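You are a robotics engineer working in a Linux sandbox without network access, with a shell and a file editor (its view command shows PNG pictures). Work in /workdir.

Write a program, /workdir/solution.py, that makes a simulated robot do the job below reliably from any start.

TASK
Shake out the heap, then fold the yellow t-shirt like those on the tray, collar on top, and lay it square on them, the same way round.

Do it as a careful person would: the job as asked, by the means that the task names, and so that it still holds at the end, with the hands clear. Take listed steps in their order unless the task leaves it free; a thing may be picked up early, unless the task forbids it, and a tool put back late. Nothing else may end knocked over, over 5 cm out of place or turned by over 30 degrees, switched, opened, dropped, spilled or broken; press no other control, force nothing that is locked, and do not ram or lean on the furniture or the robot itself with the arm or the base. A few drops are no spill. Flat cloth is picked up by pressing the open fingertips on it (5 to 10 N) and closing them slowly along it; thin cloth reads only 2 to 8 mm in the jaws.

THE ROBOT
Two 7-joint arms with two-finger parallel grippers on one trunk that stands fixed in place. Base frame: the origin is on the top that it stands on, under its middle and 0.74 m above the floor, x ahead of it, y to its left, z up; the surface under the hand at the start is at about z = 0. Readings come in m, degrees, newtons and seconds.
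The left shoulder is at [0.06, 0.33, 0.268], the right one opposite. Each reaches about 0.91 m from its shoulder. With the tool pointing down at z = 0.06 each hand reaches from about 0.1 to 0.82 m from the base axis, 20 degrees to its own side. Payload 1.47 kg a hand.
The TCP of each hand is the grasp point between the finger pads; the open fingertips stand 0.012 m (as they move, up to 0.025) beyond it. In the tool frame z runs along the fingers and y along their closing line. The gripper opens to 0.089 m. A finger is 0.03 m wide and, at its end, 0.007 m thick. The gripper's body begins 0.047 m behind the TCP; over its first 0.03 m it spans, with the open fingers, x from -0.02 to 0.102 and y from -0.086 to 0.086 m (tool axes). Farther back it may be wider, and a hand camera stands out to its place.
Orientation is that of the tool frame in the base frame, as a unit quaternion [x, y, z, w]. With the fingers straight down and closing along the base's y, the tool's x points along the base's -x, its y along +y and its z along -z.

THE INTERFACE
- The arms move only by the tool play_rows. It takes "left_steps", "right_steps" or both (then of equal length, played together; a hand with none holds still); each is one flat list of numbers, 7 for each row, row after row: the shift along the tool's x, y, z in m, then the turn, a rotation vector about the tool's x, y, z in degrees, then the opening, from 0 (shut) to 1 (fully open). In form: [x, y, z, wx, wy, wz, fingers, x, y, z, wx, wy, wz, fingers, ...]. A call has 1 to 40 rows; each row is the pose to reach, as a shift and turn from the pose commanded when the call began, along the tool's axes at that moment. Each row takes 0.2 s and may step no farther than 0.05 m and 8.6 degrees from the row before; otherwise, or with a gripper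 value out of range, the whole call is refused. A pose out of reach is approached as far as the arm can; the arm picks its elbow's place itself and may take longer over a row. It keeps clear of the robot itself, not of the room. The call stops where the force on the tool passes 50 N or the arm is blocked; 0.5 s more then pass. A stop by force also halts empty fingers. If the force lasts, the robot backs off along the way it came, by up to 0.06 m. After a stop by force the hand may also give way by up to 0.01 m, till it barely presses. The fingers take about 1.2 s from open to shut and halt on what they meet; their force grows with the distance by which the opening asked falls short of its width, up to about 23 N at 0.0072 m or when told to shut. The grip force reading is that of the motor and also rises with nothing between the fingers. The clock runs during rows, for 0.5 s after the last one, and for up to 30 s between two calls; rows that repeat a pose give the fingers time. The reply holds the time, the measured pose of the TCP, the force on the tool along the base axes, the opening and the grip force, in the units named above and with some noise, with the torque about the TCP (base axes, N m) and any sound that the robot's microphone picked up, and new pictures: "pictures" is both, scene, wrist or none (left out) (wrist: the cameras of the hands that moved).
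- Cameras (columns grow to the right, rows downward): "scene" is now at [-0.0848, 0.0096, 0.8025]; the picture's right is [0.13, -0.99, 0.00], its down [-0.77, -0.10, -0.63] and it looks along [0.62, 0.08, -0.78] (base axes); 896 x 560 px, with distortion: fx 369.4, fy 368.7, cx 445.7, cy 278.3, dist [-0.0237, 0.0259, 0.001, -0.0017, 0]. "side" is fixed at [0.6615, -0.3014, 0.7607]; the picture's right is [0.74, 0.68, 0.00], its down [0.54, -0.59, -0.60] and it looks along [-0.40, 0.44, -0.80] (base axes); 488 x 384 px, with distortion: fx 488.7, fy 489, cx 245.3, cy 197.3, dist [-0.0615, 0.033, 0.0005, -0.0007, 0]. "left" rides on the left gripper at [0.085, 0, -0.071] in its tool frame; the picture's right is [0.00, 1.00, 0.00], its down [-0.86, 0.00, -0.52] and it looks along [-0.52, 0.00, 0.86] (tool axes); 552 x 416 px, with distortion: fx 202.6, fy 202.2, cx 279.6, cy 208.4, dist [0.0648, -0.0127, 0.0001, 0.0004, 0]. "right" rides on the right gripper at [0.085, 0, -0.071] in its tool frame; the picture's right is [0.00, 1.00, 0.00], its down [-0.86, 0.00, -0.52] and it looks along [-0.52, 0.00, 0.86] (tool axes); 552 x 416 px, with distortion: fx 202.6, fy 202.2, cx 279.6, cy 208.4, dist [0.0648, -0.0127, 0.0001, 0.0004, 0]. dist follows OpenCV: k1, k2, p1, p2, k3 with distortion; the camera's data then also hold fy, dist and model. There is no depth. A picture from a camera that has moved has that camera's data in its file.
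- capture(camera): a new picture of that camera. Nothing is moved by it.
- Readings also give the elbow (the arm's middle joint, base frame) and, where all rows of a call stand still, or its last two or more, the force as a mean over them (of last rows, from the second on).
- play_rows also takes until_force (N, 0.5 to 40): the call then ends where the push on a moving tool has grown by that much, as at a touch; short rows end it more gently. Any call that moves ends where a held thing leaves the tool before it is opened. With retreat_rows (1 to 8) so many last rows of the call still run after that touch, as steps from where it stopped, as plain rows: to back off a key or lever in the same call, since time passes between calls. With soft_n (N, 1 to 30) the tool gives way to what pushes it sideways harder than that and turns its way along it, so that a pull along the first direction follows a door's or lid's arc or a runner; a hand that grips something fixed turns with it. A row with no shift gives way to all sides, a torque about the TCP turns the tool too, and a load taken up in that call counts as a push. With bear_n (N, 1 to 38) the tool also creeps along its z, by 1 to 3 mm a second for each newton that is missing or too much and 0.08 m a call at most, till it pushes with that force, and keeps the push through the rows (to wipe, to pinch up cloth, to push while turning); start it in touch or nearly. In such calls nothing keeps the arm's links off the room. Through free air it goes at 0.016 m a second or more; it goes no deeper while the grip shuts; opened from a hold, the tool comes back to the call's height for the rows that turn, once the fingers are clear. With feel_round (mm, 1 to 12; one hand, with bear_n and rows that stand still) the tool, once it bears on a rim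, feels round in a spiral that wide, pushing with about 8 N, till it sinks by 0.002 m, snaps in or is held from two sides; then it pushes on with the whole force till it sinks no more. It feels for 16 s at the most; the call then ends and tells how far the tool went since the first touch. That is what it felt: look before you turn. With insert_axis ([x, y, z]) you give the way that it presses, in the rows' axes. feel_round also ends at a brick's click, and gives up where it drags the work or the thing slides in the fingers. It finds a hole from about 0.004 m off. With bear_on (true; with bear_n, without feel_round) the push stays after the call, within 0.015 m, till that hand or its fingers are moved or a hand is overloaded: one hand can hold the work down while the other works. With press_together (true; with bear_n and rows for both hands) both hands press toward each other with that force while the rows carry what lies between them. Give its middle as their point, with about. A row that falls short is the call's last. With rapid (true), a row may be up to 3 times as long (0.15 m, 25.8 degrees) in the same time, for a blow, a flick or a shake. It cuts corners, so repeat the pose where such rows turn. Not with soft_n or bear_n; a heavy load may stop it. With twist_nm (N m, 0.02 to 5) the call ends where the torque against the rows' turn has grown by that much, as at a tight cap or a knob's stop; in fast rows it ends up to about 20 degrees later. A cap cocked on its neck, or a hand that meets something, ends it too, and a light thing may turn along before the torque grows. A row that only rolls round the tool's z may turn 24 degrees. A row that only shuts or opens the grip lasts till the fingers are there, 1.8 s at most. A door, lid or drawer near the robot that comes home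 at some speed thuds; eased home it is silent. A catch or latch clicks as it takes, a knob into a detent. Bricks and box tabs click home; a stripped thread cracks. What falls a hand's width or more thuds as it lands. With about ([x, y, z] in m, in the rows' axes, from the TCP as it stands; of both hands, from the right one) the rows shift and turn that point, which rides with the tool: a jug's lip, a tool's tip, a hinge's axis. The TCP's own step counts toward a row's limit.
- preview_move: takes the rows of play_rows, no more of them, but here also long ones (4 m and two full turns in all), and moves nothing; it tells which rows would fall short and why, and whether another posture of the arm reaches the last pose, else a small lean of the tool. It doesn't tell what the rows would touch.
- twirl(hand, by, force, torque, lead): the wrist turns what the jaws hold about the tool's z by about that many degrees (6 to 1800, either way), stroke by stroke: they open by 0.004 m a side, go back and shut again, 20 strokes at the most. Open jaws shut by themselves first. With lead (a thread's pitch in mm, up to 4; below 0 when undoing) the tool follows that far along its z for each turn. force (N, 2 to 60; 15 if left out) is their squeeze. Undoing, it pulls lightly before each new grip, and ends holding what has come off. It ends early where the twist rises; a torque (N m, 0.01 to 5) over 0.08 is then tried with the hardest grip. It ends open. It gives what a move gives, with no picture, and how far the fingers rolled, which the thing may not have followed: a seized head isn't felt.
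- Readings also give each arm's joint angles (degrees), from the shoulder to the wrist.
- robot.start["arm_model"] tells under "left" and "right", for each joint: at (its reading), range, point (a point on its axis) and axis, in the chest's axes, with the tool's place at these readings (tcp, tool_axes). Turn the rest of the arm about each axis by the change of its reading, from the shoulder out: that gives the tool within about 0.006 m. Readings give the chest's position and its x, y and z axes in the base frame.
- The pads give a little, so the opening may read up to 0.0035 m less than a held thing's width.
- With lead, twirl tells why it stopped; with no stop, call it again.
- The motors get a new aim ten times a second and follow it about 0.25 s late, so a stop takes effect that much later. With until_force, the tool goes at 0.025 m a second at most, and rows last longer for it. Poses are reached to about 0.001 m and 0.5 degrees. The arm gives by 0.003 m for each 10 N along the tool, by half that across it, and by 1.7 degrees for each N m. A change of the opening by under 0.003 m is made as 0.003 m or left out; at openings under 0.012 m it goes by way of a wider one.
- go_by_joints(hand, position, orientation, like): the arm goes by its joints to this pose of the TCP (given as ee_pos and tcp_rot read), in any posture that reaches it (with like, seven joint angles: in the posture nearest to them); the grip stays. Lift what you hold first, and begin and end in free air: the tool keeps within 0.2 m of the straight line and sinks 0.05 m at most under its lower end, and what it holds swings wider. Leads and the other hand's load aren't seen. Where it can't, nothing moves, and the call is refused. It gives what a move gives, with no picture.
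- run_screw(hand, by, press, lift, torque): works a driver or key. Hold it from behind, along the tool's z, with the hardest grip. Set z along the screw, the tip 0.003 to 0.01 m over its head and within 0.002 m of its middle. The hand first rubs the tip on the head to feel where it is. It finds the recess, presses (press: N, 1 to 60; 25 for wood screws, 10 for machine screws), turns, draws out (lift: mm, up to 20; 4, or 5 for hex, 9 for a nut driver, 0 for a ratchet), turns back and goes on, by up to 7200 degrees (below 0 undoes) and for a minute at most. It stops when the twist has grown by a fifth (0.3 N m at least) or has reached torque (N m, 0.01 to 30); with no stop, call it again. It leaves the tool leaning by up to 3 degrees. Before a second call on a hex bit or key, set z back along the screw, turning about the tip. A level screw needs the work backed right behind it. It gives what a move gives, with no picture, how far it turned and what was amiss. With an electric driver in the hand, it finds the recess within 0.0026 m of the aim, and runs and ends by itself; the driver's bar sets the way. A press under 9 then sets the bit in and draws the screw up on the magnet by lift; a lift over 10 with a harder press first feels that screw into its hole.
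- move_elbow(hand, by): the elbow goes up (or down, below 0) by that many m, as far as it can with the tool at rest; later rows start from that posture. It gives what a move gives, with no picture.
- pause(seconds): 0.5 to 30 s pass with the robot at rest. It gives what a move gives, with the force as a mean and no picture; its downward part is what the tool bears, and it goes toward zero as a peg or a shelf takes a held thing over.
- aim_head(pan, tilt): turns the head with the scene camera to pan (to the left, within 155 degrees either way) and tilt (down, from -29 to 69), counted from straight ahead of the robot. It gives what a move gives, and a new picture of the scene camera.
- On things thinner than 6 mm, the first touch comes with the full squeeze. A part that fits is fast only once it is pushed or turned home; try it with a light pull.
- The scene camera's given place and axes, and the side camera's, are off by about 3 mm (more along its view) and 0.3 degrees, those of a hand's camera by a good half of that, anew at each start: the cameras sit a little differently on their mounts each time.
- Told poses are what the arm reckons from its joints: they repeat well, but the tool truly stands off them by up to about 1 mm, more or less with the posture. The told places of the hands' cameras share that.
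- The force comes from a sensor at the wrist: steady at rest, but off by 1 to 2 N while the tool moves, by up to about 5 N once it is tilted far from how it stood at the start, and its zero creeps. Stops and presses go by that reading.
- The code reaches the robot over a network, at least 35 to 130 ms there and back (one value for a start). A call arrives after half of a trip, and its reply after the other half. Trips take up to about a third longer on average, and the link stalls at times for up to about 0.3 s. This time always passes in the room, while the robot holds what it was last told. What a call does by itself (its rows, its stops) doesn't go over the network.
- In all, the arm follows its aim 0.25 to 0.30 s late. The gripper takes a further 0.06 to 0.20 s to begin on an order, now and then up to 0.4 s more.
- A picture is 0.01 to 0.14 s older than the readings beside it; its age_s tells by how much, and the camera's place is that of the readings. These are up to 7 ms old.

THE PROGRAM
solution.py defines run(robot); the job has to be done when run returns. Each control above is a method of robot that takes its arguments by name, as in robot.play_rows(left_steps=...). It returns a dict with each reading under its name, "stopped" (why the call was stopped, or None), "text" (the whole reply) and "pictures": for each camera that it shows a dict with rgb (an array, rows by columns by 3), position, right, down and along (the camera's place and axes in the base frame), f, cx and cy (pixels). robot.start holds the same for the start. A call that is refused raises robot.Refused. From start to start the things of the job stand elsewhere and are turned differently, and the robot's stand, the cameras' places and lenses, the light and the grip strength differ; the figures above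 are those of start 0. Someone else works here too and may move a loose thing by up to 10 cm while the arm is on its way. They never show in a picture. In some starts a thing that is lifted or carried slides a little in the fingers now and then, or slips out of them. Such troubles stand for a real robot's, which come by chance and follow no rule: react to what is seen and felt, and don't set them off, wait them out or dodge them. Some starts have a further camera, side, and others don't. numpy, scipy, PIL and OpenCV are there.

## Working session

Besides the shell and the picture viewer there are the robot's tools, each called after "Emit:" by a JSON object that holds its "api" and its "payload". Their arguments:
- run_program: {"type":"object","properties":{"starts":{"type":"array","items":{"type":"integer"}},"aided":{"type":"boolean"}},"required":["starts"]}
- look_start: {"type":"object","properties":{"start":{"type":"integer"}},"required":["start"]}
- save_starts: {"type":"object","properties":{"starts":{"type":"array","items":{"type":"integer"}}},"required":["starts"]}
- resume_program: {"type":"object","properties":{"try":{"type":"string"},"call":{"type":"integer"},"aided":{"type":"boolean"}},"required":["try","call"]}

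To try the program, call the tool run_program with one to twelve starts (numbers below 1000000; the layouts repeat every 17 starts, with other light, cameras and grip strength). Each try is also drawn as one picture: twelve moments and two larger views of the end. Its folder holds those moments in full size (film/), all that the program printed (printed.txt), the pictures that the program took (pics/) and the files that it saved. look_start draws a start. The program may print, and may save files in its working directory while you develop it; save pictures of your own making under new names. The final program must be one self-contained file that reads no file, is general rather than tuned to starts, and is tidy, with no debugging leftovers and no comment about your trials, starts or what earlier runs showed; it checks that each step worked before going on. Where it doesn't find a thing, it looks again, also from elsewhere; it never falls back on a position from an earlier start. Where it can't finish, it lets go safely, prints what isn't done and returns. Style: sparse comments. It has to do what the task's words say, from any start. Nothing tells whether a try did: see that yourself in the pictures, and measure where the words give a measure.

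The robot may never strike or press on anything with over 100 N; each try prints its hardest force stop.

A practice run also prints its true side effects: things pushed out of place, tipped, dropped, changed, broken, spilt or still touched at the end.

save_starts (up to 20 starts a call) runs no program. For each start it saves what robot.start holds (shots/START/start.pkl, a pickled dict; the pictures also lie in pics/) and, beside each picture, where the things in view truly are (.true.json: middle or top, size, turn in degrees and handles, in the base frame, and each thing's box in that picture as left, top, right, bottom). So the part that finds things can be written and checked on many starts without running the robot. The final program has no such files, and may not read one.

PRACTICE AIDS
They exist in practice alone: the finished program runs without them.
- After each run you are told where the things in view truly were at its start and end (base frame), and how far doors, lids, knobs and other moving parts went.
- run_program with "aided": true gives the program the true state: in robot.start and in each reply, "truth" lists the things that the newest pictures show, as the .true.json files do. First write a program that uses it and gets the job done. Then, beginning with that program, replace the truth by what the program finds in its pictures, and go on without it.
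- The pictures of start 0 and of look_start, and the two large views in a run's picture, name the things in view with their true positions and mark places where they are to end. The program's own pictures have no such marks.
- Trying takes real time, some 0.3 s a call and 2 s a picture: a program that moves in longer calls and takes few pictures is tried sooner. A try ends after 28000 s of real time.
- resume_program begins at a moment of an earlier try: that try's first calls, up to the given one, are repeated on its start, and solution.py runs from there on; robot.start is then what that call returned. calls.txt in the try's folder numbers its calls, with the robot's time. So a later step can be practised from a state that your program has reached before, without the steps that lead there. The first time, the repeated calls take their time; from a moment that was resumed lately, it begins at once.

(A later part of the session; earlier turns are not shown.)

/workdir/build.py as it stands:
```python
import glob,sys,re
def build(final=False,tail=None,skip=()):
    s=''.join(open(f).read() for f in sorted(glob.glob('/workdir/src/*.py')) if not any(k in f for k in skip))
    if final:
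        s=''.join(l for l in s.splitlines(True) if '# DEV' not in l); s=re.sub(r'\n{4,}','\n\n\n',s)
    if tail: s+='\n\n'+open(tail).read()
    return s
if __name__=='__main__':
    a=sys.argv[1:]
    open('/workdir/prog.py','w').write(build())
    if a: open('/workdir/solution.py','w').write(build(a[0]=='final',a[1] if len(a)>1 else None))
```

```bash
cd /workdir && cat src/g_carry.py; sed -n 285,385p src/i_job.py
```

```text
# ---------------------------------------------------------------- carrying cloth

HOVER, PINCH, HANG = 0, 1, 7
PINCH_OPENING, WIDE_PINCH = 0.42, 0.6


def crossing(left, right):
    """Price of two hands standing behind each other, or on each other's side."""
    behind = strain(unit(left - right)[..., 1], 0.6, -0.35)
    return price(behind) + 2 * behind ** 2


def pair_effort(room, points):
    """What it costs to pinch these pairs of table points, with whichever hand suits each."""
    return np.min([room.effort("left", at(points[..., k, :], 0)) + room.effort("right", at(points[..., 1 - k, :], 0))
                   + crossing(points[..., k, :], points[..., 1 - k, :]) for k in (0, 1)], axis=0)


def places_on_table(room):
    deep, wide, angle = np.meshgrid(room.depth - np.arange(0.03, 0.7, 0.02),
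                                    np.arange(room.left_end, room.right_end, 0.04),
                                    room.facing + np.arange(-180, 180, 15), indexing="ij")
    centres = deep.reshape(-1, 1) * room.normal + wide.reshape(-1, 1) * room.rightward
    return at(centres, angle.ravel())[room.crowding(centres, tray=False) < 1]


def pinching_way(point, height, yaw=0):
    return np.vstack([waypoints(at(point, height + 0.07), yaw, MODEST), waypoints(at(point, height), yaw, ON_TABLE)])


class Carry:
    """Pinching the cloth at one or two points, letting it hang, and laying it down at a place.

    The profile lists distances ahead of that place and heights; ahead is the bearing, on the cloth
    as it lies now, that is to point the way the hands move as they lay it.
    """

    def __init__(self, points, closings, ahead, profile, footprint, gap=None, height=0.008, rise=0.6, leeway=FREE,
                 on_tray=False, pace=0.045, leaves_flap=False, opening=PINCH_OPENING, reluctance=3,
                 thinnest=EMPTY_JAWS, straight_up=False):
        self.points, self.closings, self.ahead = np.atleast_2d(points), closings, ahead
        self.profile, self.footprint = np.array(profile, float), footprint
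        self.height, self.rise, self.leeway, self.on_tray, self.pace = height, rise, leeway, on_tray, pace
        self.leaves_flap, self.opening, self.reluctance, self.thinnest = leaves_flap, opening, reluctance, thinnest
        self.straight_up = straight_up
        self.span = norm(self.points[0] - self.points[-1])
        self.gap = self.span if gap is None else gap
        self.start = np.r_[self.points.mean(0), ahead]
        self.sides = np.sign(local(self.points, self.start)[:, 1]) * (len(self.points) - 1)
        self.assignments = [HANDS, HANDS[::-1]] if len(self.points) == 2 else [(hand,) for hand in HANDS]

    def laying_tips(self, n, places, gap):
        across = np.full(len(self.profile), self.sides[n] * gap / 2)
        return at(placed(np.c_[self.profile[:, 0], across], places), self.profile[:, 1])

    def laying_way(self, n, place, gap):
        tips = self.laying_tips(n, place, gap)
        way = waypoints(np.vstack([tips, tips[-1] + 0.07 * UP]), 0, self.leeway)
        way[-2:, 6:] = np.minimum(self.leeway, MODEST)
        return way

    def with_yaw(self, room, hand, way, yaw, turns):
        """Two hands turn with the cloth between them; a single one just keeps its wrist still."""
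        if len(self.points) == 1:
            turns = room.azimuth(hand, way) - room.azimuth(hand, way[0])
        way[:, 3] = yaw + turns
        return way

    def plan(self, room, rest, hands, place):
        share = np.linspace(0, 1, HANG - PINCH)
        starts = (self.rise, self.rise) if self.straight_up else (0, self.rise / 2)
        moved, swung = (np.interp(share, [start, 1], [0, 1]) for start in starts)
        turns = wrap(place[2] - self.ahead) * swung
        hang = placed([[self.profile[0, 0], 0]], place)[0]
        middles = at(self.start[:2] + moved[:, None] * (hang - self.start[:2]), self.ahead + turns)
        heights = np.interp(share, [0, self.rise], [self.height + 0.09, self.profile[0, 1]])
        lifted = placed(np.outer(self.sides, [0, min(self.span, self.gap) / 2]), middles)
        to_wall = room.depth - (lifted @ room.normal).max(-1)
        retreat = short_of(to_wall, 0.125) * np.interp(share, [0, 0.2, 0.8, 1], [0.4, 1, 1, 0])
        lifted -= retreat[:, None, None] * room.normal
        ways = {}
        for n, hand in enumerate(hands):
            way = np.vstack([pinching_way(self.points[n], self.height),
                             waypoints(at(lifted[:, n], heights), 0, self.leeway), self.laying_way(n, place, self.gap)])
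            ways[hand] = self.with_yaw(room, hand, way, 90, np.r_[0, 0, turns, [turns[-1]] * (len(self.profile) + 1)])
        rolls = {hand: np.add.outer(self.closings[n], [0, 180]).ravel() for n, hand in enumerate(hands)}
        ways = {hand: ways.get(hand, staying(rest[hand], len(way))) for hand in HANDS}
        return Plan(room, ways, rolls, self.reluctance)

    def plan_laying(self, room, poses, hands, place):
        gap = min(norm(poses[hands[0]][:3] - poses[hands[-1]][:3]), self.gap + 0.01)
        ways = {hand: staying(pose, len(self.profile) + 2) for hand, pose in poses.items()}
        for n, hand in enumerate(hands):
            ways[hand][1:] = self.laying_way(n, place, gap)
            self.with_yaw(room, hand, ways[hand], poses[hand][3], 0)
        return Plan(room, ways)

    def estimates(self, room, hands, places):
        tips = {hand: self.laying_tips(n, places, self.gap) for n, hand in enumerate(hands)}
        cost = sum(room.effort(hand, tips[hand]).max(-1) + room.effort(hand, at(self.points[n:n + 1], 0))
                   for n, hand in enumerate(hands))
        if len(hands) == 2:
            cost += crossing(tips["left"][:, -1], tips["right"][:, -1]) + (wrap(places[:, 2] - self.ahead) / 100) ** 2
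            cost += crossing(*(self.points[hands.index(hand)] for hand in HANDS))
        return cost + 0.5 * norm(places[:, :2] - self.start[:2])

    def choose(self, room, rest, places, extra=0, follow_up=None, tries=24):
        """The hands, the place and the plan that suit best, or None."""
        extra = extra + np.zeros(len(places))
        kept = (extra < 4) & (np.abs(wrap(places[:, 2] - self.ahead)) < (110 if len(self.points) == 2 else 181))
        places, extra = places[kept], extra[kept]
        if not len(places):
            return None
        costs = np.array([self.estimates(room, hands, places) + extra for hands in self.assignments])
        kept = costs.min(0) < costs.min() + 8
        places, costs = places[kept], costs[:, kept]
        covered = placed(self.footprint, places)
        costs += price(room.crowding(covered, not self.on_tray).max(-1)) + 25 * room.hidden(covered).mean(-1)
        found = []
        for _ in range(tries):
            which, k = np.unravel_index(costs.argmin(), costs.shape)
            if costs[which, k] >= INFEASIBLE or len(found) == 3:
                break
            hands, place = self.assignments[which], places[k]
            plan = self.plan(room, rest, hands, place)
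            later = INFEASIBLE if not plan.feasible else follow_up(place) if follow_up else 0
            if later < INFEASIBLE:
                cost = (plan.cost + later) / len(plan.poses["left"]) + costs[which, k]
                found.append(Choice(cost, self, hands, place, plan))
            shifts, turns = norm(places[:, :2] - place[:2]), wrap(places[:, 2] - place[2])
            likeness = np.exp(-(shifts / 0.06) ** 2 - (turns / 20) ** 2)
            costs[which] += 0.8 * likeness + 0.05 * (later >= INFEASIBLE)
            costs[which, k] = INFEASIBLE
        return cheapest(found)


Choice = collections.namedtuple("Choice", "cost carry hands place plan")


def cheapest(choices):
    return min(filter(None, choices), key=lambda choice: choice.cost, default=None)


# ---------------------------------------------------------------- the tray by its rim

RIM, RIM_LEAN, RIM_HEIGHT, RIM_OPENING = 0.1468, 18, 0.0065, 0.165
RIM_APPROACH = np.array([(0.04, 0.105), (0.001, 0.016)])  # outward and up, so that the inner finger passes the pile
FRICTION_RADIUS = 0.105


def rim_way(trays, end):
    """A hand on the rim at one end of the tray, leaning away from the pile."""
    tips = at(placed([[end * RIM, 0]], trays)[:, 0], RIM_HEIGHT)
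    return waypoints(tips, trays[:, 2] + 90, FIXED, -end * RIM_LEAN * heading(trays[:, 2]))


def rim_approach(grip, slant=1):
    way = np.tile(grip, (len(RIM_APPROACH), 1))
    way[:, :3] += at(-slant * RIM_APPROACH[:, :1] * unit(grip[4:6]), RIM_APPROACH[:, 1])
    return way


def tray_paths(start, goal):
    """Straight and bowed ways from one place to another, and their prices."""
    share = np.linspace(0, 1, 9)[:, None]
    shift = np.r_[goal[:2] - start[:2], wrap(goal[2] - start[2])]
    bow, skew, twist = combinations(np.linspace(-0.45, 0.45, 13), (0, -0.6, 0.6), range(-45, 46, 15)).T
    aside = bow[:, None, None] * (1 + skew[:, None, None] * (2 * share - 1)) * turned(shift[:2], 90)
    return (start + share * shift + 4 * share * (1 - share) * at(aside, twist[:, None]),
            0.6 * np.abs(bow) + 0.05 * np.abs(skew) + np.abs(twist) / 300)


def prying(paths, end):
    """Price of the torque with which the tray's friction pries the jaws apart."""
    shifts, spins = np.diff(paths[..., :2], axis=-2), FRICTION_RADIUS * np.radians(np.diff(paths[..., 2]))
    torques = FRICTION_RADIUS * spins - end * RIM * dot(shifts, heading(paths[..., 1:, 2] + 90))
    return 4 * ((torques / np.hypot(FRICTION_RADIUS, RIM) / (np.hypot(norm(shifts), spins) + 1e-6)) ** 4).mean(-1)


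Haul = collections.namedtuple("Haul", "cost hand end path plan")


def haul_along(room, rest, path):
    hauls = []
    for hand, end in itertools.product(HANDS, (1, -1)):
        way = rim_way(path, end)
        way = np.vstack([rim_approach(way[0]), way, rim_approach(way[-1])[::-1]])
        way[[0, -1], 6:] = MODEST
        if room.effort(hand, way[:, :3]).max() < 3.9:
            plan = Plan(room, {hand: way, OTHER[hand]: staying(rest[OTHER[hand]], len(way))}, {hand: [0, 180]})
            if plan.feasible:
                hauls.append(Haul(plan.cost / len(way) + prying(path, end), hand, end, path, plan))
    return cheapest(hauls)


def plan_haul(room, rest, start, goal, keep_clear=None, tightest=0.8):
    """How to slide the tray past everything else to a goal, or to where the grip is changed; else None."""
    paths, costs = tray_paths(start, goal)
    tight = room.crowding(placed(TRAY_EDGE, paths), tray=False).max(-1)
    if keep_clear is not None:
        tight = np.maximum(tight, strain(box_distance(keep_clear, paths, TRAY_HALF).min(-1), 0.04, 0.012))
    costs += (tight ** 2).mean(-1)
    guess = costs + np.min([room.effort(hand, at(placed([[end * RIM, 0]], paths)[..., 0, :], 0)).mean(-1)
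                            + prying(paths, end) for hand, end in itertools.product(HANDS, (1, -1))], axis=0)
    passable = np.flatnonzero(tight.max(-1) <= max(tightest, tight[0, 0] + 0.2, tight[0, -1] + 0.2))
    tried = {*passable[np.argsort(guess[passable])[:9:3]], *passable[np.argsort(costs[passable])[:9:4]]}
    for split in (None, 4, 2, 6):
        hauls = []
        for k in tried:
            parts = [paths[k, :split + 1], paths[k, split:]] if split else [paths[k]]
            legs = [haul_along(room, rest, part) for part in parts]
            if all(legs):
                hauls.append(legs[0]._replace(cost=costs[k] + sum(leg.cost for leg in legs) + 0.5 * bool(split)))
        if hauls:
            return cheapest(hauls)
    return None
            outward = bearing(points[0] - points[1]) + 90 * side
            wrong_face = (over == (fit.bunting is not None)) * (6 if sure_of_face else 1.5)
            flap = over and side != overlaid
            next_hold = [[-0.045, 0.205], [-0.045, -0.205]] if wrong_face else [[-0.01, 0], [-0.29, 0]]
            options += [(error + wrong_face + 2 * (side == held) + (450 if flap else 350) * (0.39 - length) ** 2,
                         Carry(points, [outward + np.array([0, 35, -35, 70, -70])] * 2, outward + 180 * over,
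                               [(-length, 0.43)] + trailing(length, 0.37), patch(-length, 0.02, 0.24), gap=0.425,
                               leaves_flap=flap),
                         self.pair_effort(next_hold), self.pinch_cost(next_hold, 0 if wrong_face else 90))
                        for length in (0.39, 0.35, 0.31, 0.27, 0.23)]
        return self.choose(options)

    def hang_by_waist(self, fit, narrowest):
        """Both hands take the side edges half way down, to lay the shirt down folded in half, chest up."""
        points = fit.waist_grips(narrowest)
        if points is None:
            return None
        collar = bearing(points[1] - points[0]) - 90
        carry = Carry(points, [[collar]] * 2, collar + 180, HALVING, patch(-0.125, 0.125, 0.18),
                      gap=norm(points[0] - points[1]) + 0.005, rise=0.15, leeway=MODEST, pace=0.035)
        holds = [[[-0.08, y], [0.1, y]] for y in (SIDE_FOLD, -SIDE_FOLD)]
        return self.choose([(0, carry, sum(map(self.pair_effort, holds)) / 2,
                             lambda place: min(self.pinch_cost(hold, 90)(place) for hold in holds))])

    def next_hold(self, region, bunting, history):
        """What to do next with a shirt that looks like this, and how."""
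        last, previous = history[-1] if history else (None, None)
        spreads = sum(1 for _ in itertools.takewhile(lambda step: step[0] == "side", reversed(history)))
        bearings = previous.place[2] + np.array([90 * previous.carry.sides[0], 0]) if spreads else None
        fit = ShirtFit(region, bunting, bearings) if region.area > 0.42 * SHIRT_AREA else None
        ends = region.ends()
        log("fit", fit and fit.shape, fit and fit.error, "length", norm(ends[0] - ends[1]))  # DEV
        known = fit and fit.error < (1.25 if spreads else 0.85) and last != "tip"
        if known and spreads and bunting is not None and region.area > 0.8 * SHIRT_AREA and fit.error < 0.8:
            self.overlaid = fit.last_held(previous)[1]
            yield "waist", self.hang_by_waist(fit, 0.304 if spreads == 1 else 0.285)
        if known and spreads < 5:
            sure_of_face = spreads and region.area > 0.75 * SHIRT_AREA
            yield "side", self.hang_by_side(fit, previous if spreads else None, sure_of_face)
        repeated = [step[0] for step in history[-2:]] == ["ends"] * 2
        if norm(ends[0] - ends[1]) > 0.47 and (last == "tip" or known) and not repeated:
            yield "ends", self.hang_by_ends(region, fit.diagonal() if known else ends,
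                                            [choice.place[2] for kind, choice in history if kind == "ends"])
        if last is None and region.area < 0.25 * SHIRT_AREA:
            yield "heap", self.hang_by_middle(region, 0.055)
        laid_long = last in ("heap", "tip")
        trail = placed([previous.carry.profile[0] * [1, 0]], previous.place)[0] if laid_long else WORK_SPOT
        tips = sorted(ends, key=lambda end: norm(end - trail))
        apart = segment_distance(region.outline, *ends)
        if last == "ends" and apart.max() > 0.1:
            tips.insert(0, region.outline[apart.argmax()])
        for tip in tips:
            yield "tip", self.hang_by_tip(region, tip)
        yield "middle", self.hang_by_middle(region, 0.02)

    # Handling

    def perform(self, choice, region, widest=None, shake=False):
        if choice is None:
            raise Setback("the hands cannot reach the shirt as it lies")
        arms, carry, hands, plan = self.arms, choice.carry, choice.hands, choice.plan
        log("carry", hands, "from", carry.points, "to", choice.place, "travel", carry.profile[0, 0], "cost", choice.cost, plan.cost)  # DEV
        arms.approach({hand: plan.pose(hand, HOVER) for hand in hands}, carry.opening)
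        if region and self.has_moved(region):
            raise Missed("the shirt was moved")
        arms.play(plan.leg(HOVER, PINCH, hands))
        if carry.opening == 1:
            arms.set_opening(hands, 0.0)
        else:
            arms.pinch(hands)
            for hand in hands:
                if not arms.holds(hand, carry.thinnest):
                    arms.pinch_again(hand, plan.pose(hand, PINCH), max(carry.opening, WIDE_PINCH))
        if not all(map(arms.holds, hands)):
            arms.set_opening(hands, carry.opening)
            arms.play({hand: plan.pose(hand, HOVER) for hand in hands})
            raise Missed("the fingers caught no cloth")
        arms.play(plan.leg(PINCH, HANG, hands), step=carry.pace, linger=0 if shake else 5)
        arms.check_hold(hands)
        if widest:
            arms.stretch(widest)
        if shake:
            arms.shake(hands)
        arms.check_hold(hands)
        laying, down = carry.plan_laying(self.room, arms.poses(), hands, choice.place), len(carry.profile)
        arms.play(laying.leg(0, down, hands), step=0.03)
        arms.check_hold(hands)
        arms.set_opening(hands, 0.35)
        arms.play(laying.leg(down, down + 1, hands))
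        self.expected = placed(carry.footprint, choice.place).mean(0)

    def find_haul(self, goal, keep_clear):
        """Straight to the goal, else by way of a place where the tray has stood or of one nearby."""
        room, rest = self.room, self.arms.rest
        nearby = [carried(step, np.zeros(3), room.tray) for step in combinations((-0.1, 0.1), [0], (0, 30, -30))]
        for tightest, stop in itertools.product((0.8, 1.1, 1.4), [goal] + self.stands + nearby):
            if stop is goal or (not is_near(stop, room.tray, 0.03, 10)
                                and plan_haul(room, rest, stop, goal, keep_clear, tightest)):
                haul = plan_haul(room, rest, room.tray, stop, keep_clear, tightest)
                if haul:
                    return haul
```

```bash
cd /workdir && (time W=0.005 timeout 250 python3 t_mock.py "[0,8,16,5,1,4,6,7]" > m1.txt 2>&1) 2>&1 | grep real & cd /workdir && (W=0.005 timeout 250 python3 t_mock.py "[2,3,9,10,11,12,13,14,15]" > m2.txt 2>&1); wait; cat m1.txt m2.txt | cut -c1-200
```

```text
real	4m10.012s
0 tray [ 0.49 -0.51 47.  ] r:0.50/0.3 r:0.60/0.6 rl:0.36/1.4 lr:0.35f/3.8 lr:0.39f/2.1 rl:0.14/0.3 lr:0.06/-0.3 lr:0.06/1.8 | r+1:0.06 r+1:0.01 sim 289 cpu 34
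8 tray [ 0.  -0.6  0. ] l:0.50/0.3 l:0.60/0.8 rl:0.24/8.9 lr:0.24/9.4 rl:0.35/4.1 lr:0.14/2.6 rl:0.06/8.7 rl:0.06/4.3 | r+1:0.90 r+1:0.83 sim 375 cpu 72
16 tray [ 0.  -0.6  0. ] l:0.50/0.3 r:0.60/0.7 rl:0.24/9.2 rl:0.24/9.8 lr:0.31/6.4 lr:0.14/2.4 lr:0.06/7.1 lr:0.06/7.0 | r-1:0.01 r-1:0.02 sim 361 cpu 64
5 tray [  0.1   -0.61 -22.  ] l:0.50/0.2 r:0.60/0.3 rl:0.24/6.2 rl:0.24/7.3 rl:0.39f/3.5 rl:0.35f/3.6 rl:0.14/3.0 rl:0.06/4.0 rl:0.06/3.1 | r+1:0.78 r+1:0.80 sim 368 cpu 49
1 tray [ 0.14 -0.54  2.  ] r:0.50/0.1 l:0.60/0.4 rl:0.36/0.7 lr:0.36/1.4 lr:0.35/2.2 lr:0.14/0.3 lr:0.06/-0.9 lr:0.06/1.1 | r+1:0.03 r+1:0.00 sim 282 cpu 15
2 tray [ 0.36 -0.42 31.71] r:0.50/0.2 r:0.60/0.5 rl:0.36/1.2 rl:0.39f/1.4 rl:0.14/0.7 rl:0.06/0.9 rl:0.06/1.8 | r+1:1.47 r+1:1.56 r+1:0.76 sim 286 cpu 15
3 tray [ 0.38 -0.43 37.5 ] r:0.50/0.2 r:0.60/0.4 rl:0.36/0.8 rl:0.39f/1.1 rl:0.14/0.6 rl:0.06/1.1 rl:0.06/1.7 | r+1:0.53 r+1:1.34 r+1:1.60 sim 282 cpu 12
9 tray [ 0.42 -0.48 50.  ] r:0.50/0.2 r:0.60/0.5 rl:0.36/1.3 lr:0.39f/1.6 lr:0.14/0.8 lr:0.06/-0.2 lr:0.06/1.5 | r-1:0.28 r+1:0.04 r+1:0.01 sim 270 cpu 19
10 tray [ 0.34 -0.4  34.5 ] r:0.50/0.3 r:0.60/0.3 rl:0.36/1.2 lr:0.39f/1.3 lr:0.14/0.7 lr:0.06/-0.1 lr:0.06/1.7 | r+1:1.47 r+1:0.05 r+1:0.04 sim 280 cpu 18
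11 tray [ 0.42 -0.48 50.  ] r:0.50/0.2 r:0.60/0.4 rl:0.36/1.1 rl:0.36/1.5 rl:0.39f/1.1 rl:0.14/0.6 rl:0.06/1.0 rl:0.06/1.5 | r+1:0.49 r+1:2.09 r+1:2.20 sim 303 cpu 13
12 tray [ 0.42 -0.48 50.  ] r:0.50/0.2 r:0.60/0.5 rl:0.36/1.6 rl:0.36/2.2 rl:0.39/2.6 rl:0.14/0.8 rl:0.06/0.9 rl:0.06/1.8 | r-1:0.34 r+1:1.73 r+1:1.98 sim 305 cpu 29
13 tray [ 0.39 -0.52 46.  ] r:0.50/0.2 r:0.60/0.5 rl:0.36/1.2 lr:0.39f/1.9 lr:0.14/0.6 lr:0.06/-0.4 lr:0.06/1.6 | r+1:0.02 r+1:0.01 sim 253 cpu 17
14 tray [ 0.43 -0.53 60.  ] r:0.50/0.3 r:0.60/0.5 rl:0.36/1.9 lr:0.35f/3.1 lr:0.14/0.9 lr:0.06/-0.3 lr:0.06/1.5 | r+1:0.01 r+1:0.01 sim 247 cpu 22
15 tray [ 0.41 -0.47 66.5 ] r:0.50/0.2 r:0.60/0.2 rl:0.36/0.9 lr:0.36/1.7 rl:0.39/2.1 rl:0.14/0.6 rl:0.06/0.7 rl:0.06/1.5 | r+1:0.60 r+1:1.78 r+1:1.24 sim 309 cpu 24
```

```bash
cd /workdir && python3 build.py dev
```

```text
(no output)
```

Emit:
{"api": "run_program", "payload": {"starts": [1002,1011,2005,2014,2022,2031,1009,1001,1005,1000,2012,2021], "aided": true}}

```text
start 1002: the program ran to its end; ended at 474 s after 155 calls; force stops 0; side effects: none; picture: runs/038_start1002/film.png
truly, at the start (base frame, m): yellow t-shirt middle [0.338, -0.163, 0.038], its own corners (two of the hem, then the upper outer ends) [[0.421, -0.175, 0.002], [0.329, -0.189, 0.002], [0.338, -0.061, 0.001], [0.383, -0.246, 0.001]], the middle of its top edge [0.26, -0.089, 0.001], 17% lying open; tea towel middle [0.484, -0.399, 0.635], its own corners [[0.49, -0.611, 0.483], [0.499, -0.195, 0.475], [0.474, -0.193, 0.481], [0.467, -0.595, 0.47]], 6% lying open
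truly, at the end (base frame, m): yellow t-shirt middle [0.301, 0.043, 0.005], its own corners (two of the hem, then the upper outer ends) [[0.146, -0.218, 0.007], [0.438, -0.209, 0.006], [0.357, 0.181, 0.014], [0.098, 0.133, 0.001]], the middle of its top edge [0.307, 0.259, 0.002], 85% lying open; tea towel middle [0.484, -0.399, 0.635], its own corners [[0.49, -0.611, 0.483], [0.499, -0.195, 0.475], [0.474, -0.193, 0.481], [0.467, -0.595, 0.47]], 6% lying open
Not done: the shirt is still not folded after a long time

start 1011: the program ran to its end; ended at 568 s after 169 calls; force stops 0; side effects: tee tray was pushed out of place; picture: runs/038_start1011/film.png
truly, at the start (base frame, m): yellow t-shirt middle [0.394, -0.218, 0.038], its own corners (two of the hem, then the upper outer ends) [[0.476, -0.241, 0.002], [0.386, -0.244, 0.002], [0.393, -0.116, 0.001], [0.44, -0.301, 0.001]], the middle of its top edge [0.316, -0.144, 0.001], 17% lying open; tea towel middle [0.484, -0.399, 0.635], its own corners [[0.49, -0.611, 0.483], [0.499, -0.195, 0.475], [0.474, -0.193, 0.481], [0.467, -0.595, 0.47]], 6% lying open
truly, at the end (base frame, m): yellow t-shirt middle [0.318, -0.029, 0.016], its own corners (two of the hem, then the upper outer ends) [[0.294, -0.126, 0.007], [0.213, -0.143, 0.012], [0.22, -0.083, 0.003], [0.343, 0.005, 0.005]], the middle of its top edge [0.359, -0.159, 0.009], 29% lying open; folded yellow t-shirt middle [0.28, -0.506, 0.039], turned -127.0 degrees; folded yellow t-shirt middle [0.29, -0.505, 0.018], turned -130.0 degrees; cream parts tray middle [0.286, -0.507, 0.006], turned -128.0 degrees; tea towel middle [0.484, -0.399, 0.635], its own corners [[0.49, -0.611, 0.483], [0.499, -0.195, 0.475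], [0.474, -0.193, 0.481], [0.467, -0.595, 0.47]], 6% lying open
Trying again: the tray could not be slid to its place
Not done: the shirt is not folded neatly on the pile

start 2005: the program ran to its end; ended at 706 s after 217 calls; force stops 0; side effects: tee tray was pushed out of place; fete tee is still touched; picture: runs/038_start2005/film.png
truly, at the start (base frame, m): yellow t-shirt middle [0.338, -0.163, 0.038], its own corners (two of the hem, then the upper outer ends) [[0.421, -0.175, 0.002], [0.329, -0.189, 0.002], [0.338, -0.061, 0.001], [0.383, -0.246, 0.001]], the middle of its top edge [0.26, -0.089, 0.001], 17% lying open; tea towel middle [0.484, -0.399, 0.635], its own corners [[0.49, -0.611, 0.483], [0.499, -0.195, 0.475], [0.474, -0.193, 0.481], [0.467, -0.595, 0.47]], 6% lying open
truly, at the end (base frame, m): yellow t-shirt middle [0.256, -0.263, 0.058], its own corners (two of the hem, then the upper outer ends) [[0.175, -0.155, 0.05], [0.303, -0.159, 0.054], [0.271, -0.249, 0.05], [0.159, -0.228, 0.046]], the middle of its top edge [0.273, -0.136, 0.055], 29% lying open; folded yellow t-shirt middle [0.277, -0.254, 0.039], turned 1.0 degrees; folded yellow t-shirt middle [0.273, -0.245, 0.018], turned -2.0 degrees; cream parts tray middle [0.274, -0.249, 0.006], turned -1.0 degrees; tea towel middle [0.484, -0.399, 0.635], its own corners [[0.49, -0.611, 0.483], [0.499, -0.195, 0.475], [0.474, -0.193, 0.481], [0.467, -0.595, 0.47]], 6% lying open
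Trying again: the shirt does not lie smooth and square on the pile
Not done: the shirt is not folded neatly on the pile

start 2014: the program ran to its end; ended at 402 s after 121 calls; force stops 0; side effects: none; picture: runs/038_start2014/film.png
truly, at the start (base frame, m): yellow t-shirt middle [0.394, -0.218, 0.038], its own corners (two of the hem, then the upper outer ends) [[0.476, -0.241, 0.002], [0.386, -0.244, 0.002], [0.393, -0.116, 0.001], [0.44, -0.301, 0.001]], the middle of its top edge [0.316, -0.145, 0.001], 17% lying open; tea towel middle [0.484, -0.399, 0.635], its own corners [[0.49, -0.611, 0.483], [0.499, -0.195, 0.475], [0.474, -0.193, 0.481], [0.467, -0.595, 0.47]], 6% lying open
truly, at the end (base frame, m): yellow t-shirt middle [0.241, 0.058, 0.013], its own corners (two of the hem, then the upper outer ends) [[0.159, 0.146, 0.009], [0.203, 0.159, 0.002], [0.222, 0.061, 0.001], [0.221, 0.03, 0.014]], the middle of its top edge [0.182, 0.165, 0.011], 28% lying open; tea towel middle [0.484, -0.399, 0.635], its own corners [[0.49, -0.611, 0.483], [0.499, -0.195, 0.475], [0.474, -0.193, 0.481], [0.467, -0.595, 0.47]], 6% lying open
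Trying again: there is no room for the tray beside the folded shirt
Not done: the shirt is not folded neatly on the pile

start 2022: the program ran to its end; ended at 509 s after 157 calls; force stops 0; side effects: tee tray was pushed out of place; picture: runs/038_start2022/film.png
truly, at the start (base frame, m): yellow t-shirt middle [0.338, -0.163, 0.038], its own corners (two of the hem, then the upper outer ends) [[0.421, -0.175, 0.002], [0.329, -0.189, 0.002], [0.338, -0.061, 0.001], [0.383, -0.246, 0.001]], the middle of its top edge [0.26, -0.089, 0.001], 17% lying open; tea towel middle [0.484, -0.399, 0.635], its own corners [[0.49, -0.611, 0.483], [0.499, -0.195, 0.475], [0.474, -0.193, 0.481], [0.467, -0.595, 0.47]], 6% lying open
truly, at the end (base frame, m): yellow t-shirt middle [0.296, -0.269, 0.063], its own corners (two of the hem, then the upper outer ends) [[0.271, -0.164, 0.057], [0.333, -0.168, 0.051], [0.285, -0.276, 0.05], [0.34, -0.228, 0.061]], the middle of its top edge [0.299, -0.151, 0.055], 27% lying open; folded yellow t-shirt middle [0.288, -0.255, 0.039], turned 0.0 degrees; folded yellow t-shirt middle [0.284, -0.246, 0.018], turned -2.0 degrees; cream parts tray middle [0.285, -0.25, 0.006], turned -1.0 degrees; tea towel middle [0.484, -0.399, 0.635], its own corners [[0.49, -0.611, 0.483], [0.499, -0.195, 0.475], [0.474, -0.193, 0.481], [0.467, -0.595, 0.47]], 6% lying open
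Trying again: the shirt does not lie smooth and square on the pile
Not done: the shirt is not folded neatly on the pile

start 2031: the program ran to its end; ended at 492 s after 157 calls; force stops 0; side effects: none; picture: runs/038_start2031/film.png
truly, at the start (base frame, m): yellow t-shirt middle [0.394, -0.218, 0.038], its own corners (two of the hem, then the upper outer ends) [[0.476, -0.241, 0.002], [0.386, -0.244, 0.002], [0.393, -0.116, 0.001], [0.44, -0.301, 0.001]], the middle of its top edge [0.316, -0.145, 0.001], 17% lying open; tea towel middle [0.484, -0.399, 0.635], its own corners [[0.49, -0.611, 0.483], [0.499, -0.195, 0.475], [0.474, -0.193, 0.481], [0.467, -0.595, 0.47]], 6% lying open
truly, at the end (base frame, m): yellow t-shirt middle [0.355, -0.003, 0.017], its own corners (two of the hem, then the upper outer ends) [[0.379, 0.019, 0.046], [0.319, -0.265, 0.015], [0.368, -0.027, 0.001], [0.398, 0.232, 0.023]], the middle of its top edge [0.389, 0.047, 0.004], 32% lying open; tea towel middle [0.484, -0.399, 0.635], its own corners [[0.49, -0.611, 0.483], [0.499, -0.195, 0.475], [0.474, -0.193, 0.481], [0.467, -0.595, 0.47]], 6% lying open
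Not done: the shirt is still not folded after a long time

start 1009: the program ran to its end; ended at 591 s after 214 calls; force stops 0; side effects: tee tray was pushed out of place; picture: runs/038_start1009/film.png
truly, at the start (base frame, m): yellow t-shirt middle [0.536, -0.026, 0.038], its own corners (two of the hem, then the upper outer ends) [[0.617, 0.007, 0.002], [0.544, -0.052, 0.002], [0.473, 0.054, 0.001], [0.622, -0.064, 0.001]], the middle of its top edge [0.428, -0.015, 0.001], 17% lying open; folded yellow t-shirt middle [0.346, -0.415, 0.039], turned -55.0 degrees; folded yellow t-shirt middle [0.356, -0.411, 0.018], turned -58.0 degrees; cream parts tray middle [0.349, -0.41, 0.006], turned -56.0 degrees
truly, at the end (base frame, m): yellow t-shirt middle [0.455, -0.238, 0.066], its own corners (two of the hem, then the upper outer ends) [[0.39, -0.271, 0.06], [0.46, -0.189, 0.051], [0.465, -0.251, 0.05], [0.513, -0.274, 0.064]], the middle of its top edge [0.574, -0.311, 0.051], 29% lying open; folded yellow t-shirt middle [0.485, -0.255, 0.039], turned -118.0 degrees; folded yellow t-shirt middle [0.5, -0.253, 0.018], turned -121.0 degrees; cream parts tray middle [0.49, -0.256, 0.006], turned -119.0 degrees
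Trying again: the shirt does not lie smooth and square on the pile
Not done: the shirt is not folded neatly on the pile

start 1001: the program ran to its end; ended at 362 s after 136 calls; force stops 0; side effects: tee tray was pushed out of place; picture: runs/038_start1001/film.png
truly, at the start (base frame, m): yellow t-shirt middle [0.544, -0.004, 0.038], its own corners (two of the hem, then the upper outer ends) [[0.605, 0.056, 0.002], [0.563, -0.023, 0.002], [0.455, 0.045, 0.001], [0.639, -0.003, 0.001]], the middle of its top edge [0.442, -0.037, 0.001], 17% lying open; folded yellow t-shirt middle [0.41, -0.473, 0.039], turned -22.0 degrees; folded yellow t-shirt middle [0.409, -0.461, 0.018], turned -25.0 degrees; cream parts tray middle [0.41, -0.467, 0.006], turned -23.0 degrees
truly, at the end (base frame, m): yellow t-shirt middle [0.482, -0.255, 0.061], its own corners (two of the hem, then the upper outer ends) [[0.623, -0.266, 0.047], [0.562, -0.31, 0.053], [0.512, -0.239, 0.05], [0.463, -0.266, 0.071]], the middle of its top edge [0.583, -0.314, 0.057], 28% lying open; folded yellow t-shirt middle [0.477, -0.266, 0.039], turned -117.0 degrees; folded yellow t-shirt middle [0.493, -0.264, 0.018], turned -119.0 degrees; cream parts tray middle [0.483, -0.266, 0.006], turned -118.0 degrees

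start 1005: the program ran to its end; ended at 591 s after 218 calls; force stops 0; side effects: tee tray was pushed out of place; picture: runs/038_start1005/film.png
truly, at the start (base frame, m): yellow t-shirt middle [0.532, -0.021, 0.038], its own corners (two of the hem, then the upper outer ends) [[0.581, 0.048, 0.002], [0.554, -0.038, 0.002], [0.436, 0.011, 0.001], [0.625, -0.005, 0.001]], the middle of its top edge [0.437, -0.071, 0.001], 17% lying open; tea towel middle [0.695, -0.011, 0.635], its own corners [[0.85, -0.156, 0.483], [0.561, 0.144, 0.475], [0.543, 0.128, 0.481], [0.822, -0.162, 0.47]], 6% lying open
truly, at the end (base frame, m): yellow t-shirt middle [0.468, -0.259, 0.067], its own corners (two of the hem, then the upper outer ends) [[0.395, -0.169, 0.048], [0.481, -0.186, 0.051], [0.476, -0.277, 0.051], [0.533, -0.342, 0.061]], the middle of its top edge [0.609, -0.316, 0.052], 28% lying open; folded yellow t-shirt middle [0.483, -0.274, 0.039], turned -119.0 degrees; folded yellow t-shirt middle [0.502, -0.266, 0.018], turned -121.0 degrees; cream parts tray middle [0.492, -0.268, 0.006], turned -119.0 degrees
Trying again: the shirt does not lie smooth and square on the pile
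Not done: the shirt is not folded neatly on the pile

start 1000: the program ran to its end; ended at 475 s after 170 calls; force stops 0; side effects: tee tray was pushed out of place; picture: runs/038_start1000/film.png
truly, at the start (base frame, m): yellow t-shirt middle [0.548, 0.015, 0.038], its own corners (two of the hem, then the upper outer ends) [[0.621, 0.058, 0.002], [0.561, -0.009, 0.002], [0.473, 0.085, 0.001], [0.639, -0.008, 0.001]], the middle of its top edge [0.44, 0.009, 0.001], 17% lying open; tea towel middle [0.695, -0.011, 0.635], its own corners [[0.85, -0.156, 0.483], [0.561, 0.144, 0.475], [0.543, 0.128, 0.481], [0.822, -0.162, 0.47]], 6% lying open
truly, at the end (base frame, m): yellow t-shirt middle [0.407, -0.293, 0.064], its own corners (two of the hem, then the upper outer ends) [[0.468, -0.396, 0.052], [0.447, -0.349, 0.051], [0.439, -0.303, 0.05], [0.377, -0.328, 0.067]], the middle of its top edge [0.442, -0.425, 0.05], 28% lying open; folded yellow t-shirt middle [0.413, -0.301, 0.039], turned -164.0 degrees; folded yellow t-shirt middle [0.422, -0.306, 0.018], turned -167.0 degrees; cream parts tray middle [0.417, -0.305, 0.006], turned -165.0 degrees

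start 2012: the program ran to its end; ended at 443 s after 170 calls; force stops 0; side effects: tee tray was pushed out of place; picture: runs/038_start2012/film.png
truly, at the start (base frame, m): yellow t-shirt middle [0.536, -0.026, 0.038], its own corners (two of the hem, then the upper outer ends) [[0.617, 0.007, 0.002], [0.544, -0.052, 0.002], [0.473, 0.054, 0.001], [0.622, -0.064, 0.001]], the middle of its top edge [0.428, -0.015, 0.001], 17% lying open; folded yellow t-shirt middle [0.346, -0.415, 0.039], turned -55.0 degrees; folded yellow t-shirt middle [0.356, -0.411, 0.018], turned -58.0 degrees; tea towel middle [0.695, -0.011, 0.635], its own corners [[0.85, -0.156, 0.483], [0.561, 0.144, 0.475], [0.543, 0.128, 0.481], [0.822, -0.162, 0.47]], 6% lying open
truly, at the end (base frame, m): yellow t-shirt middle [0.483, -0.263, 0.062], its own corners (two of the hem, then the upper outer ends) [[0.609, -0.292, 0.056], [0.54, -0.322, 0.051], [0.474, -0.268, 0.051], [0.49, -0.329, 0.059]], the middle of its top edge [0.599, -0.302, 0.062], 26% lying open; folded yellow t-shirt middle [0.481, -0.292, 0.039], turned -112.0 degrees; folded yellow t-shirt middle [0.497, -0.277, 0.018], turned -117.0 degrees; cream parts tray middle [0.494, -0.264, 0.006], turned -117.0 degrees
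Trying again: the shirt does not lie smooth and square on the pile
Not done: the shirt is not folded neatly on the pile

start 2021: the program ran to its end; ended at 470 s after 177 calls; force stops 0; side effects: tee tray was pushed out of place; picture: runs/038_start2021/film.png
truly, at the start (base frame, m): yellow t-shirt middle [0.544, -0.004, 0.038], its own corners (two of the hem, then the upper outer ends) [[0.605, 0.056, 0.002], [0.563, -0.023, 0.002], [0.455, 0.045, 0.001], [0.639, -0.003, 0.001]], the middle of its top edge [0.442, -0.037, 0.001], 17% lying open; folded yellow t-shirt middle [0.41, -0.473, 0.039], turned -22.0 degrees; folded yellow t-shirt middle [0.409, -0.461, 0.018], turned -25.0 degrees; cream parts tray middle [0.41, -0.467, 0.006], turned -23.0 degrees
truly, at the end (base frame, m): yellow t-shirt middle [0.377, -0.169, 0.008], its own corners (two of the hem, then the upper outer ends) [[0.224, 0.017, 0.002], [0.168, -0.095, 0.002], [0.414, -0.363, 0.031], [0.54, 0.011, 0.002]], the middle of its top edge [0.56, -0.268, 0.013], 76% lying open; folded yellow t-shirt middle [0.514, -0.629, 0.039], turned -44.0 degrees
Not done: the shirt is still not folded after a long time
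```

```bash
cd /workdir; for s in 1002 1011 2005 2014 2022 2031 1009 1001 1005 1000 2012 2021; do echo "== $s"; grep -E "^(step|stacked|setback|NOT|oblong)" runs/038_start$s/log.txt | cut -c1-130 | awk '{ if ($1=="step") printf "%s ", $2; else print "\n  "$0 }' | grep -v '^$'; echo; done
```

```text
== 1002
heap tip ends tip ends ends side side 
  NOT DONE the shirt is still not folded after a long time

== 1011
heap tip ends ends side side waist 
  oblong [0.277, 0.016, 210.566] size 0.236 0.34 bulge 0 off 0.012 skew 2.446
  oblong [0.316, -0.044, 279.193] size 0.248 0.22 bulge 0 off -0.018 skew -1.715
  oblong [0.316, -0.044, 279.383] size 0.249 0.22 bulge 0 off -0.018 skew -1.235
  oblong [0.316, -0.044, 279.358] size 0.249 0.223 bulge 0 off -0.018 skew -1.02
  setback the tray could not be slid to its place
  NOT DONE the shirt is not folded neatly on the pile

== 2005
heap tip ends tip ends side side waist 
  oblong [0.297, 0.018, 152.059] size 0.231 0.339 bulge 0 off -0.016 skew -0.851
  oblong [0.258, 0.081, 147.164] size 0.242 0.218 bulge 0 off 0.016 skew -3.313
  oblong [0.257, 0.082, 147.6] size 0.241 0.211 bulge 0 off 0.016 skew -2.864
  stacked [1.369, 0.034, 0.535, 0.594, 0.543, 1.11]
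  setback the shirt does not lie smooth and square on the pile
  NOT DONE the shirt is not folded neatly on the pile

== 2014
heap tip ends side waist 
  oblong [0.285, 0.004, 149.821] size 0.237 0.366 bulge 0 off 0.015 skew -1.078
  oblong [0.242, 0.066, 118.751] size 0.241 0.211 bulge 0 off 0.006 skew -2.305
  oblong [0.241, 0.066, 118.477] size 0.241 0.211 bulge 0 off 0.006 skew -2.458
  oblong [0.241, 0.066, 118.815] size 0.241 0.211 bulge 0 off 0.007 skew -2.325
  oblong [0.241, 0.066, 118.219] size 0.241 0.211 bulge 0 off 0.006 skew -1.498
  setback there is no room for the tray beside the folded shirt
  NOT DONE the shirt is not folded neatly on the pile

== 2022
heap tip ends side waist 
  oblong [0.275, -0.006, 149.088] size 0.241 0.368 bulge 0 off 0.027 skew 4.62
  oblong [0.237, 0.092, 149.884] size 0.24 0.213 bulge 0 off -0.001 skew 5.824
  oblong [0.238, 0.092, 150.015] size 0.241 0.214 bulge 0 off -0.001 skew 6.081
  stacked [0.684, -0.555, 0.003, -0.928, 0.778, 2.214]
  setback the shirt does not lie smooth and square on the pile
  NOT DONE the shirt is not folded neatly on the pile

== 2031
heap tip ends tip tip ends tip ends tip 
  NOT DONE the shirt is still not folded after a long time

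== 1009
heap tip ends ends tip ends side waist 
  oblong [0.328, -0.075, 302.485] size 0.245 0.383 bulge 0 off -0.011 skew -3.157
  oblong [0.358, 0.09, 313.054] size 0.248 0.192 bulge 0 off 0.014 skew -5.892
  oblong [0.358, 0.089, 312.13] size 0.247 0.192 bulge 0 off 0.012 skew -3.352
  stacked [0.868, -0.381, -0.882, -1.467, 0.86, 0.695]
  stacked [1.186, -0.086, -0.064, -0.271, 1.321, 3.652]
  stacked [1.578, 0.092, 0.005, -0.552, 1.254, 0.372]
  setback the shirt does not lie smooth and square on the pile
  NOT DONE the shirt is not folded neatly on the pile

== 1001
heap tip ends side waist 
  oblong [0.316, -0.04, 314.891] size 0.242 0.387 bulge 0 off 0.021 skew -2.336
  oblong [0.313, 0.054, 312.2] size 0.245 0.213 bulge 0 off 0.008 skew -8.964
  oblong [0.313, 0.054, 312.13] size 0.246 0.214 bulge 0 off 0.009 skew -9.294
  stacked [0.667, 0.165, 0.156, 0.587, 0.297, 0.598]

== 1005
heap tip ends tip ends side waist 
  oblong [0.348, -0.058, 313.984] size 0.24 0.385 bulge 0 off 0.023 skew 0.413
  oblong [0.35, 0.08, 316.281] size 0.244 0.208 bulge 0 off 0.009 skew 4.233
  oblong [0.349, 0.078, 315.821] size 0.245 0.209 bulge 0 off 0.008 skew 4.459
  stacked [1.919, -0.261, 0.097, -0.874, 1.803, 0.293]
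  stacked [1.134, 0.177, 1.341, -0.609, 1.369, 1.298]
  stacked [1.386, -0.023, 1.694, 0.001, 0.664, 0.684]
  setback the shirt does not lie smooth and square on the pile
  NOT DONE the shirt is not folded neatly on the pile

== 1000
heap tip ends ends side side waist 
  oblong [0.352, -0.061, 226.116] size 0.251 0.402 bulge 0 off 0.012 skew -3.693
  oblong [0.301, 0.027, 255.272] size 0.255 0.208 bulge 0 off 0.002 skew -5.701
  oblong [0.3, 0.027, 255.107] size 0.255 0.208 bulge 0 off 0.002 skew -5.743
  stacked [0.78, 0.11, -0.178, -0.088, 0.654, 0.233]

== 2012
heap tip ends side waist 
  oblong [0.341, -0.069, 300.214] size 0.243 0.389 bulge 0 off 0.026 skew -2.565
  oblong [0.35, 0.08, 313.569] size 0.245 0.211 bulge 0 off 0.003 skew -3.722
  oblong [0.349, 0.08, 312.91] size 0.247 0.211 bulge 0 off 0.002 skew -4.351
  stacked [0.019, 0.057, 0.057, -0.517, 0.371, 4.815]
  stacked [0.196, 0.232, 0.517, 0.308, 0.242, 5.92]
  stacked [0.968, 0.106, 1.817, 0.006, 0.373, 0.941]
  setback the shirt does not lie smooth and square on the pile
  NOT DONE the shirt is not folded neatly on the pile

== 2021
heap tip ends ends side side side side side ends side 
  NOT DONE the shirt is still not folded after a long time
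```

```bash
cd /workdir && cat top.py; cat tucks.py; cat zoom.py
```

```text
"""top.py RUN starts: last close looks at the pile, redrawn in the true frame of its top shirt"""
import sys,re,glob,os,cv2,numpy as np
from geo import loadpic
from prog import *
from view import events
def pile_tile(e,h,S=440,cell=0.0008,label=''):
    tr=eval(e['l'][0].split(' ',4)[4]); P=[t for t in tr if t[0]=='folded']
    if not P: return None
    t=max(P,key=lambda t:t[5][2]); pl=np.r_[t[5][:2],t[6]+90]
    p=loadpic(e['f']); p={x:np.array(v) if isinstance(v,list) else v for x,v in p.items()}
    g=(S/2-np.moveaxis(np.indices((S,S)),0,-1))*cell
    o=cv2.remap(p['rgb'],project(p,at(placed(g.reshape(-1,2),pl).reshape(S,S,2),h)),None,cv2.INTER_CUBIC)[...,::-1].copy()
    for m,c in ((0,(255,0,0)),(0.025,(0,0,255)),(-0.025,(0,0,255))):
        a=np.array([0.1075+m,0.122+m])/cell; cv2.rectangle(o,(S/2-a).round().astype(int),(S/2+a).round().astype(int),c,1)
    y=[t for t in tr if t[0]=='yellow']
    if y: cv2.circle(o,(S/2-local(np.array(y[0][2]),pl)[::-1]/cell).round().astype(int),4,(0,160,0),-1); cv2.circle(o,(S/2-local(np.array(y[0][5]),pl)[::-1]/cell).round().astype(int),4,(160,0,160),-1); label+=' z%.3f'%y[0][4]
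    cv2.circle(o,(S/2-local(p['position'],pl)[::-1]/cell).round().astype(int),6,(0,0,0),1)
    cv2.putText(o,label,(4,16),0,0.55,(0,0,0),3,cv2.LINE_AA); cv2.putText(o,label,(4,16),0,0.55,(255,255,255),1,cv2.LINE_AA)
    return o
if __name__=='__main__':
    T=[]; K=int(os.environ.get('K',1))
    for n in sys.argv[2:]:
        ev=[e for e in events(f'runs/{sys.argv[1]}_start{n}') if len(e['l'])>1 and e['l'][1].startswith(('tray','stacked')) and 'scene' not in e['f']]
        for e in ev[-K:]:
            o=pile_tile(e,float(os.environ.get('H',0.062)),label=n+':'+e['n'])
            if o is not None: T.append(o)
    C=min(4,len(T)); T+=[T[0]*0]*(-len(T)%C); cv2.imwrite('pics/t.png',np.vstack([np.hstack(T[i:i+C]) for i in range(0,len(T),C)]))
import sys,re,glob; from un import *
from view import events
from zoom import find
rows=[]
for run in sys.argv[1:]:
  for d in sorted(glob.glob(f'runs/{run}_start*')):
    if not os.path.exists(d+'/log.txt'): continue
    ev=events(d)
    for i,e in enumerate(ev):
      for j,l in enumerate(e['l']):
        m=re.match(r'carry (\(.*?\)) from (\[\[.*?\]\]) to (\[.*?\]) travel -0.055',l)
        if not m: continue
        hands,pts,to=eval(m[1]),np.array(eval(m[2])),np.array(eval(m[3]))
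        rest=[(k,x) for k in range(i,min(i+5,len(ev))) for x in (ev[k]['l'][j+1:] if k==i else ev[k]['l'])]
        P={'l':[],'r':[]}; pic=None; bad=False
        for k,x in rest:
            if x.startswith('setback') or x.startswith('carry'): bad=True; break
            if x.startswith('  picture') and 'scene' not in x[:20]: pic=ev[k]['f']; break
            q=re.match(r'\s+([lr]) (\S+) (\[.*?\]) (\[.*?\]) F .*? w (\S+)',x)
            if q: P[q[1]].append(np.r_[eval(q[3]),eval(q[4]),float(q[5])])
        if bad or not pic: continue
        try:
          out=[]
          col=bearing(pts[0]-pts[1])
          side=1 if abs(wrap(to[2]-col-90))<abs(wrap(to[2]-col+90)) else -1
          for h in hands:
            A=np.array(P[h[0]]); sh=np.flatnonzero(A[:,6]<0.016); a,b=A[sh[0]],A[sh[-1]]; up=A[sh[-1]+2]
            col2=to[2]-90*side
            fr=lambda v,c:np.array([v@heading(c),side*(v@heading(c+90))])
            out+=[np.r_[side*wrap((a[3]-col)*2)/2,fr(a[4:6],col),fr(b[4:6],col2),fr(up[4:6],col2),a[6]*1000]]
          h=0.075 if b[2]>0.04 else 0.025
          p=load(pic); bt=find(p,h); cr=creasing(View(p,bt,0.3,h),bt)
        except Exception as ex: continue
        o=redraw(p,np.r_[placed([[-0.018,0]],bt)[0],bt[2]],h,190,0.0016)
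        if side>0: o=o[:,::-1].copy()
        rows.append(dict(n=d[5:].replace('_start',':'),pile=h>0.05,hands=hands,col=col,col2=col2,side=side,sh=out[0],bo=out[1],cr=cr,im=o,pts=pts,to=to))
import pickle; pickle.dump(rows,open('/tmp/tucks.pkl','wb')); print(len(rows))
import sys; from un import *
import prog
def find(p,h):
    best=None
    eye=p['position']; c=eye+p['along']*(h-eye[2])/p['along'][2]
    v=View(p,(c[:2]+eye[:2])/2,0.4,h)
    for m in v.blobs(least=0.015):
        b,fl=find_bunting(v,m)
        s=fl.mean()-norm(b[:2]-eye[:2])
        if best is None or s>best[0]: best=(s,b,fl)
    return best[1]
if __name__=='__main__':
    T=[]
    for a in sys.argv[2:]:
        n,cs=a.split(':')
        L=pics(sys.argv[1],n)
        for c in cs.split(','):
            h=0.02 if c[0]=='t' else 0.075; c=c.lstrip('t')
            f=[x for x in L if 'scene' not in x[0]][-1][0] if c=='L' else [x[0] for x in L if x[1]==int(c)][0]
            p=load(f); b=find(p,h); o=redraw(p,np.r_[placed([[-0.018,0]],b)[0],b[2]],h,320,0.001); label(o,f'{n} c{c} yaw{b[2]:.0f} {b[0]:.2f},{b[1]:.2f}'); T.append(o)
    sheet(T,int(os.environ.get('C',6)))
```

```bash
cd /workdir && K=3 python3 top.py 038 2005 2022 1009 1001 1005 1000 2012 2>&1 | tail -3; python3 -c "
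import cv2; im=cv2.imread('pics/t.png'); print(im.shape)"
```

```text
(2640, 1760, 3)
```

View /workdir/pics/t.png

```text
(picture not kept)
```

```bash
cd /workdir && for d in runs/03[0-8]_start*; do [ -f $d/log.txt ] || continue; n=$(grep -c '^stacked' $d/log.txt); [ $n -gt 0 ] && echo "$(basename $d | sed 's/_start/:/') $(grep -E '^(stacked|setback)' $d/log.txt | python3 -c "
import sys,re
o=[]
for l in sys.stdin:
    if l.startswith('setback'): o.append('|'); continue
    try:
        v=[abs(x) for x in eval(l[8:])]; o.append('%.1f/%.1f'%(max(v[:4]),max(v[4:])))
    except Exception: o.append('?')
print(' '.join(o))")"; done | column -c 200
```

```text
bash: column: command not found
```

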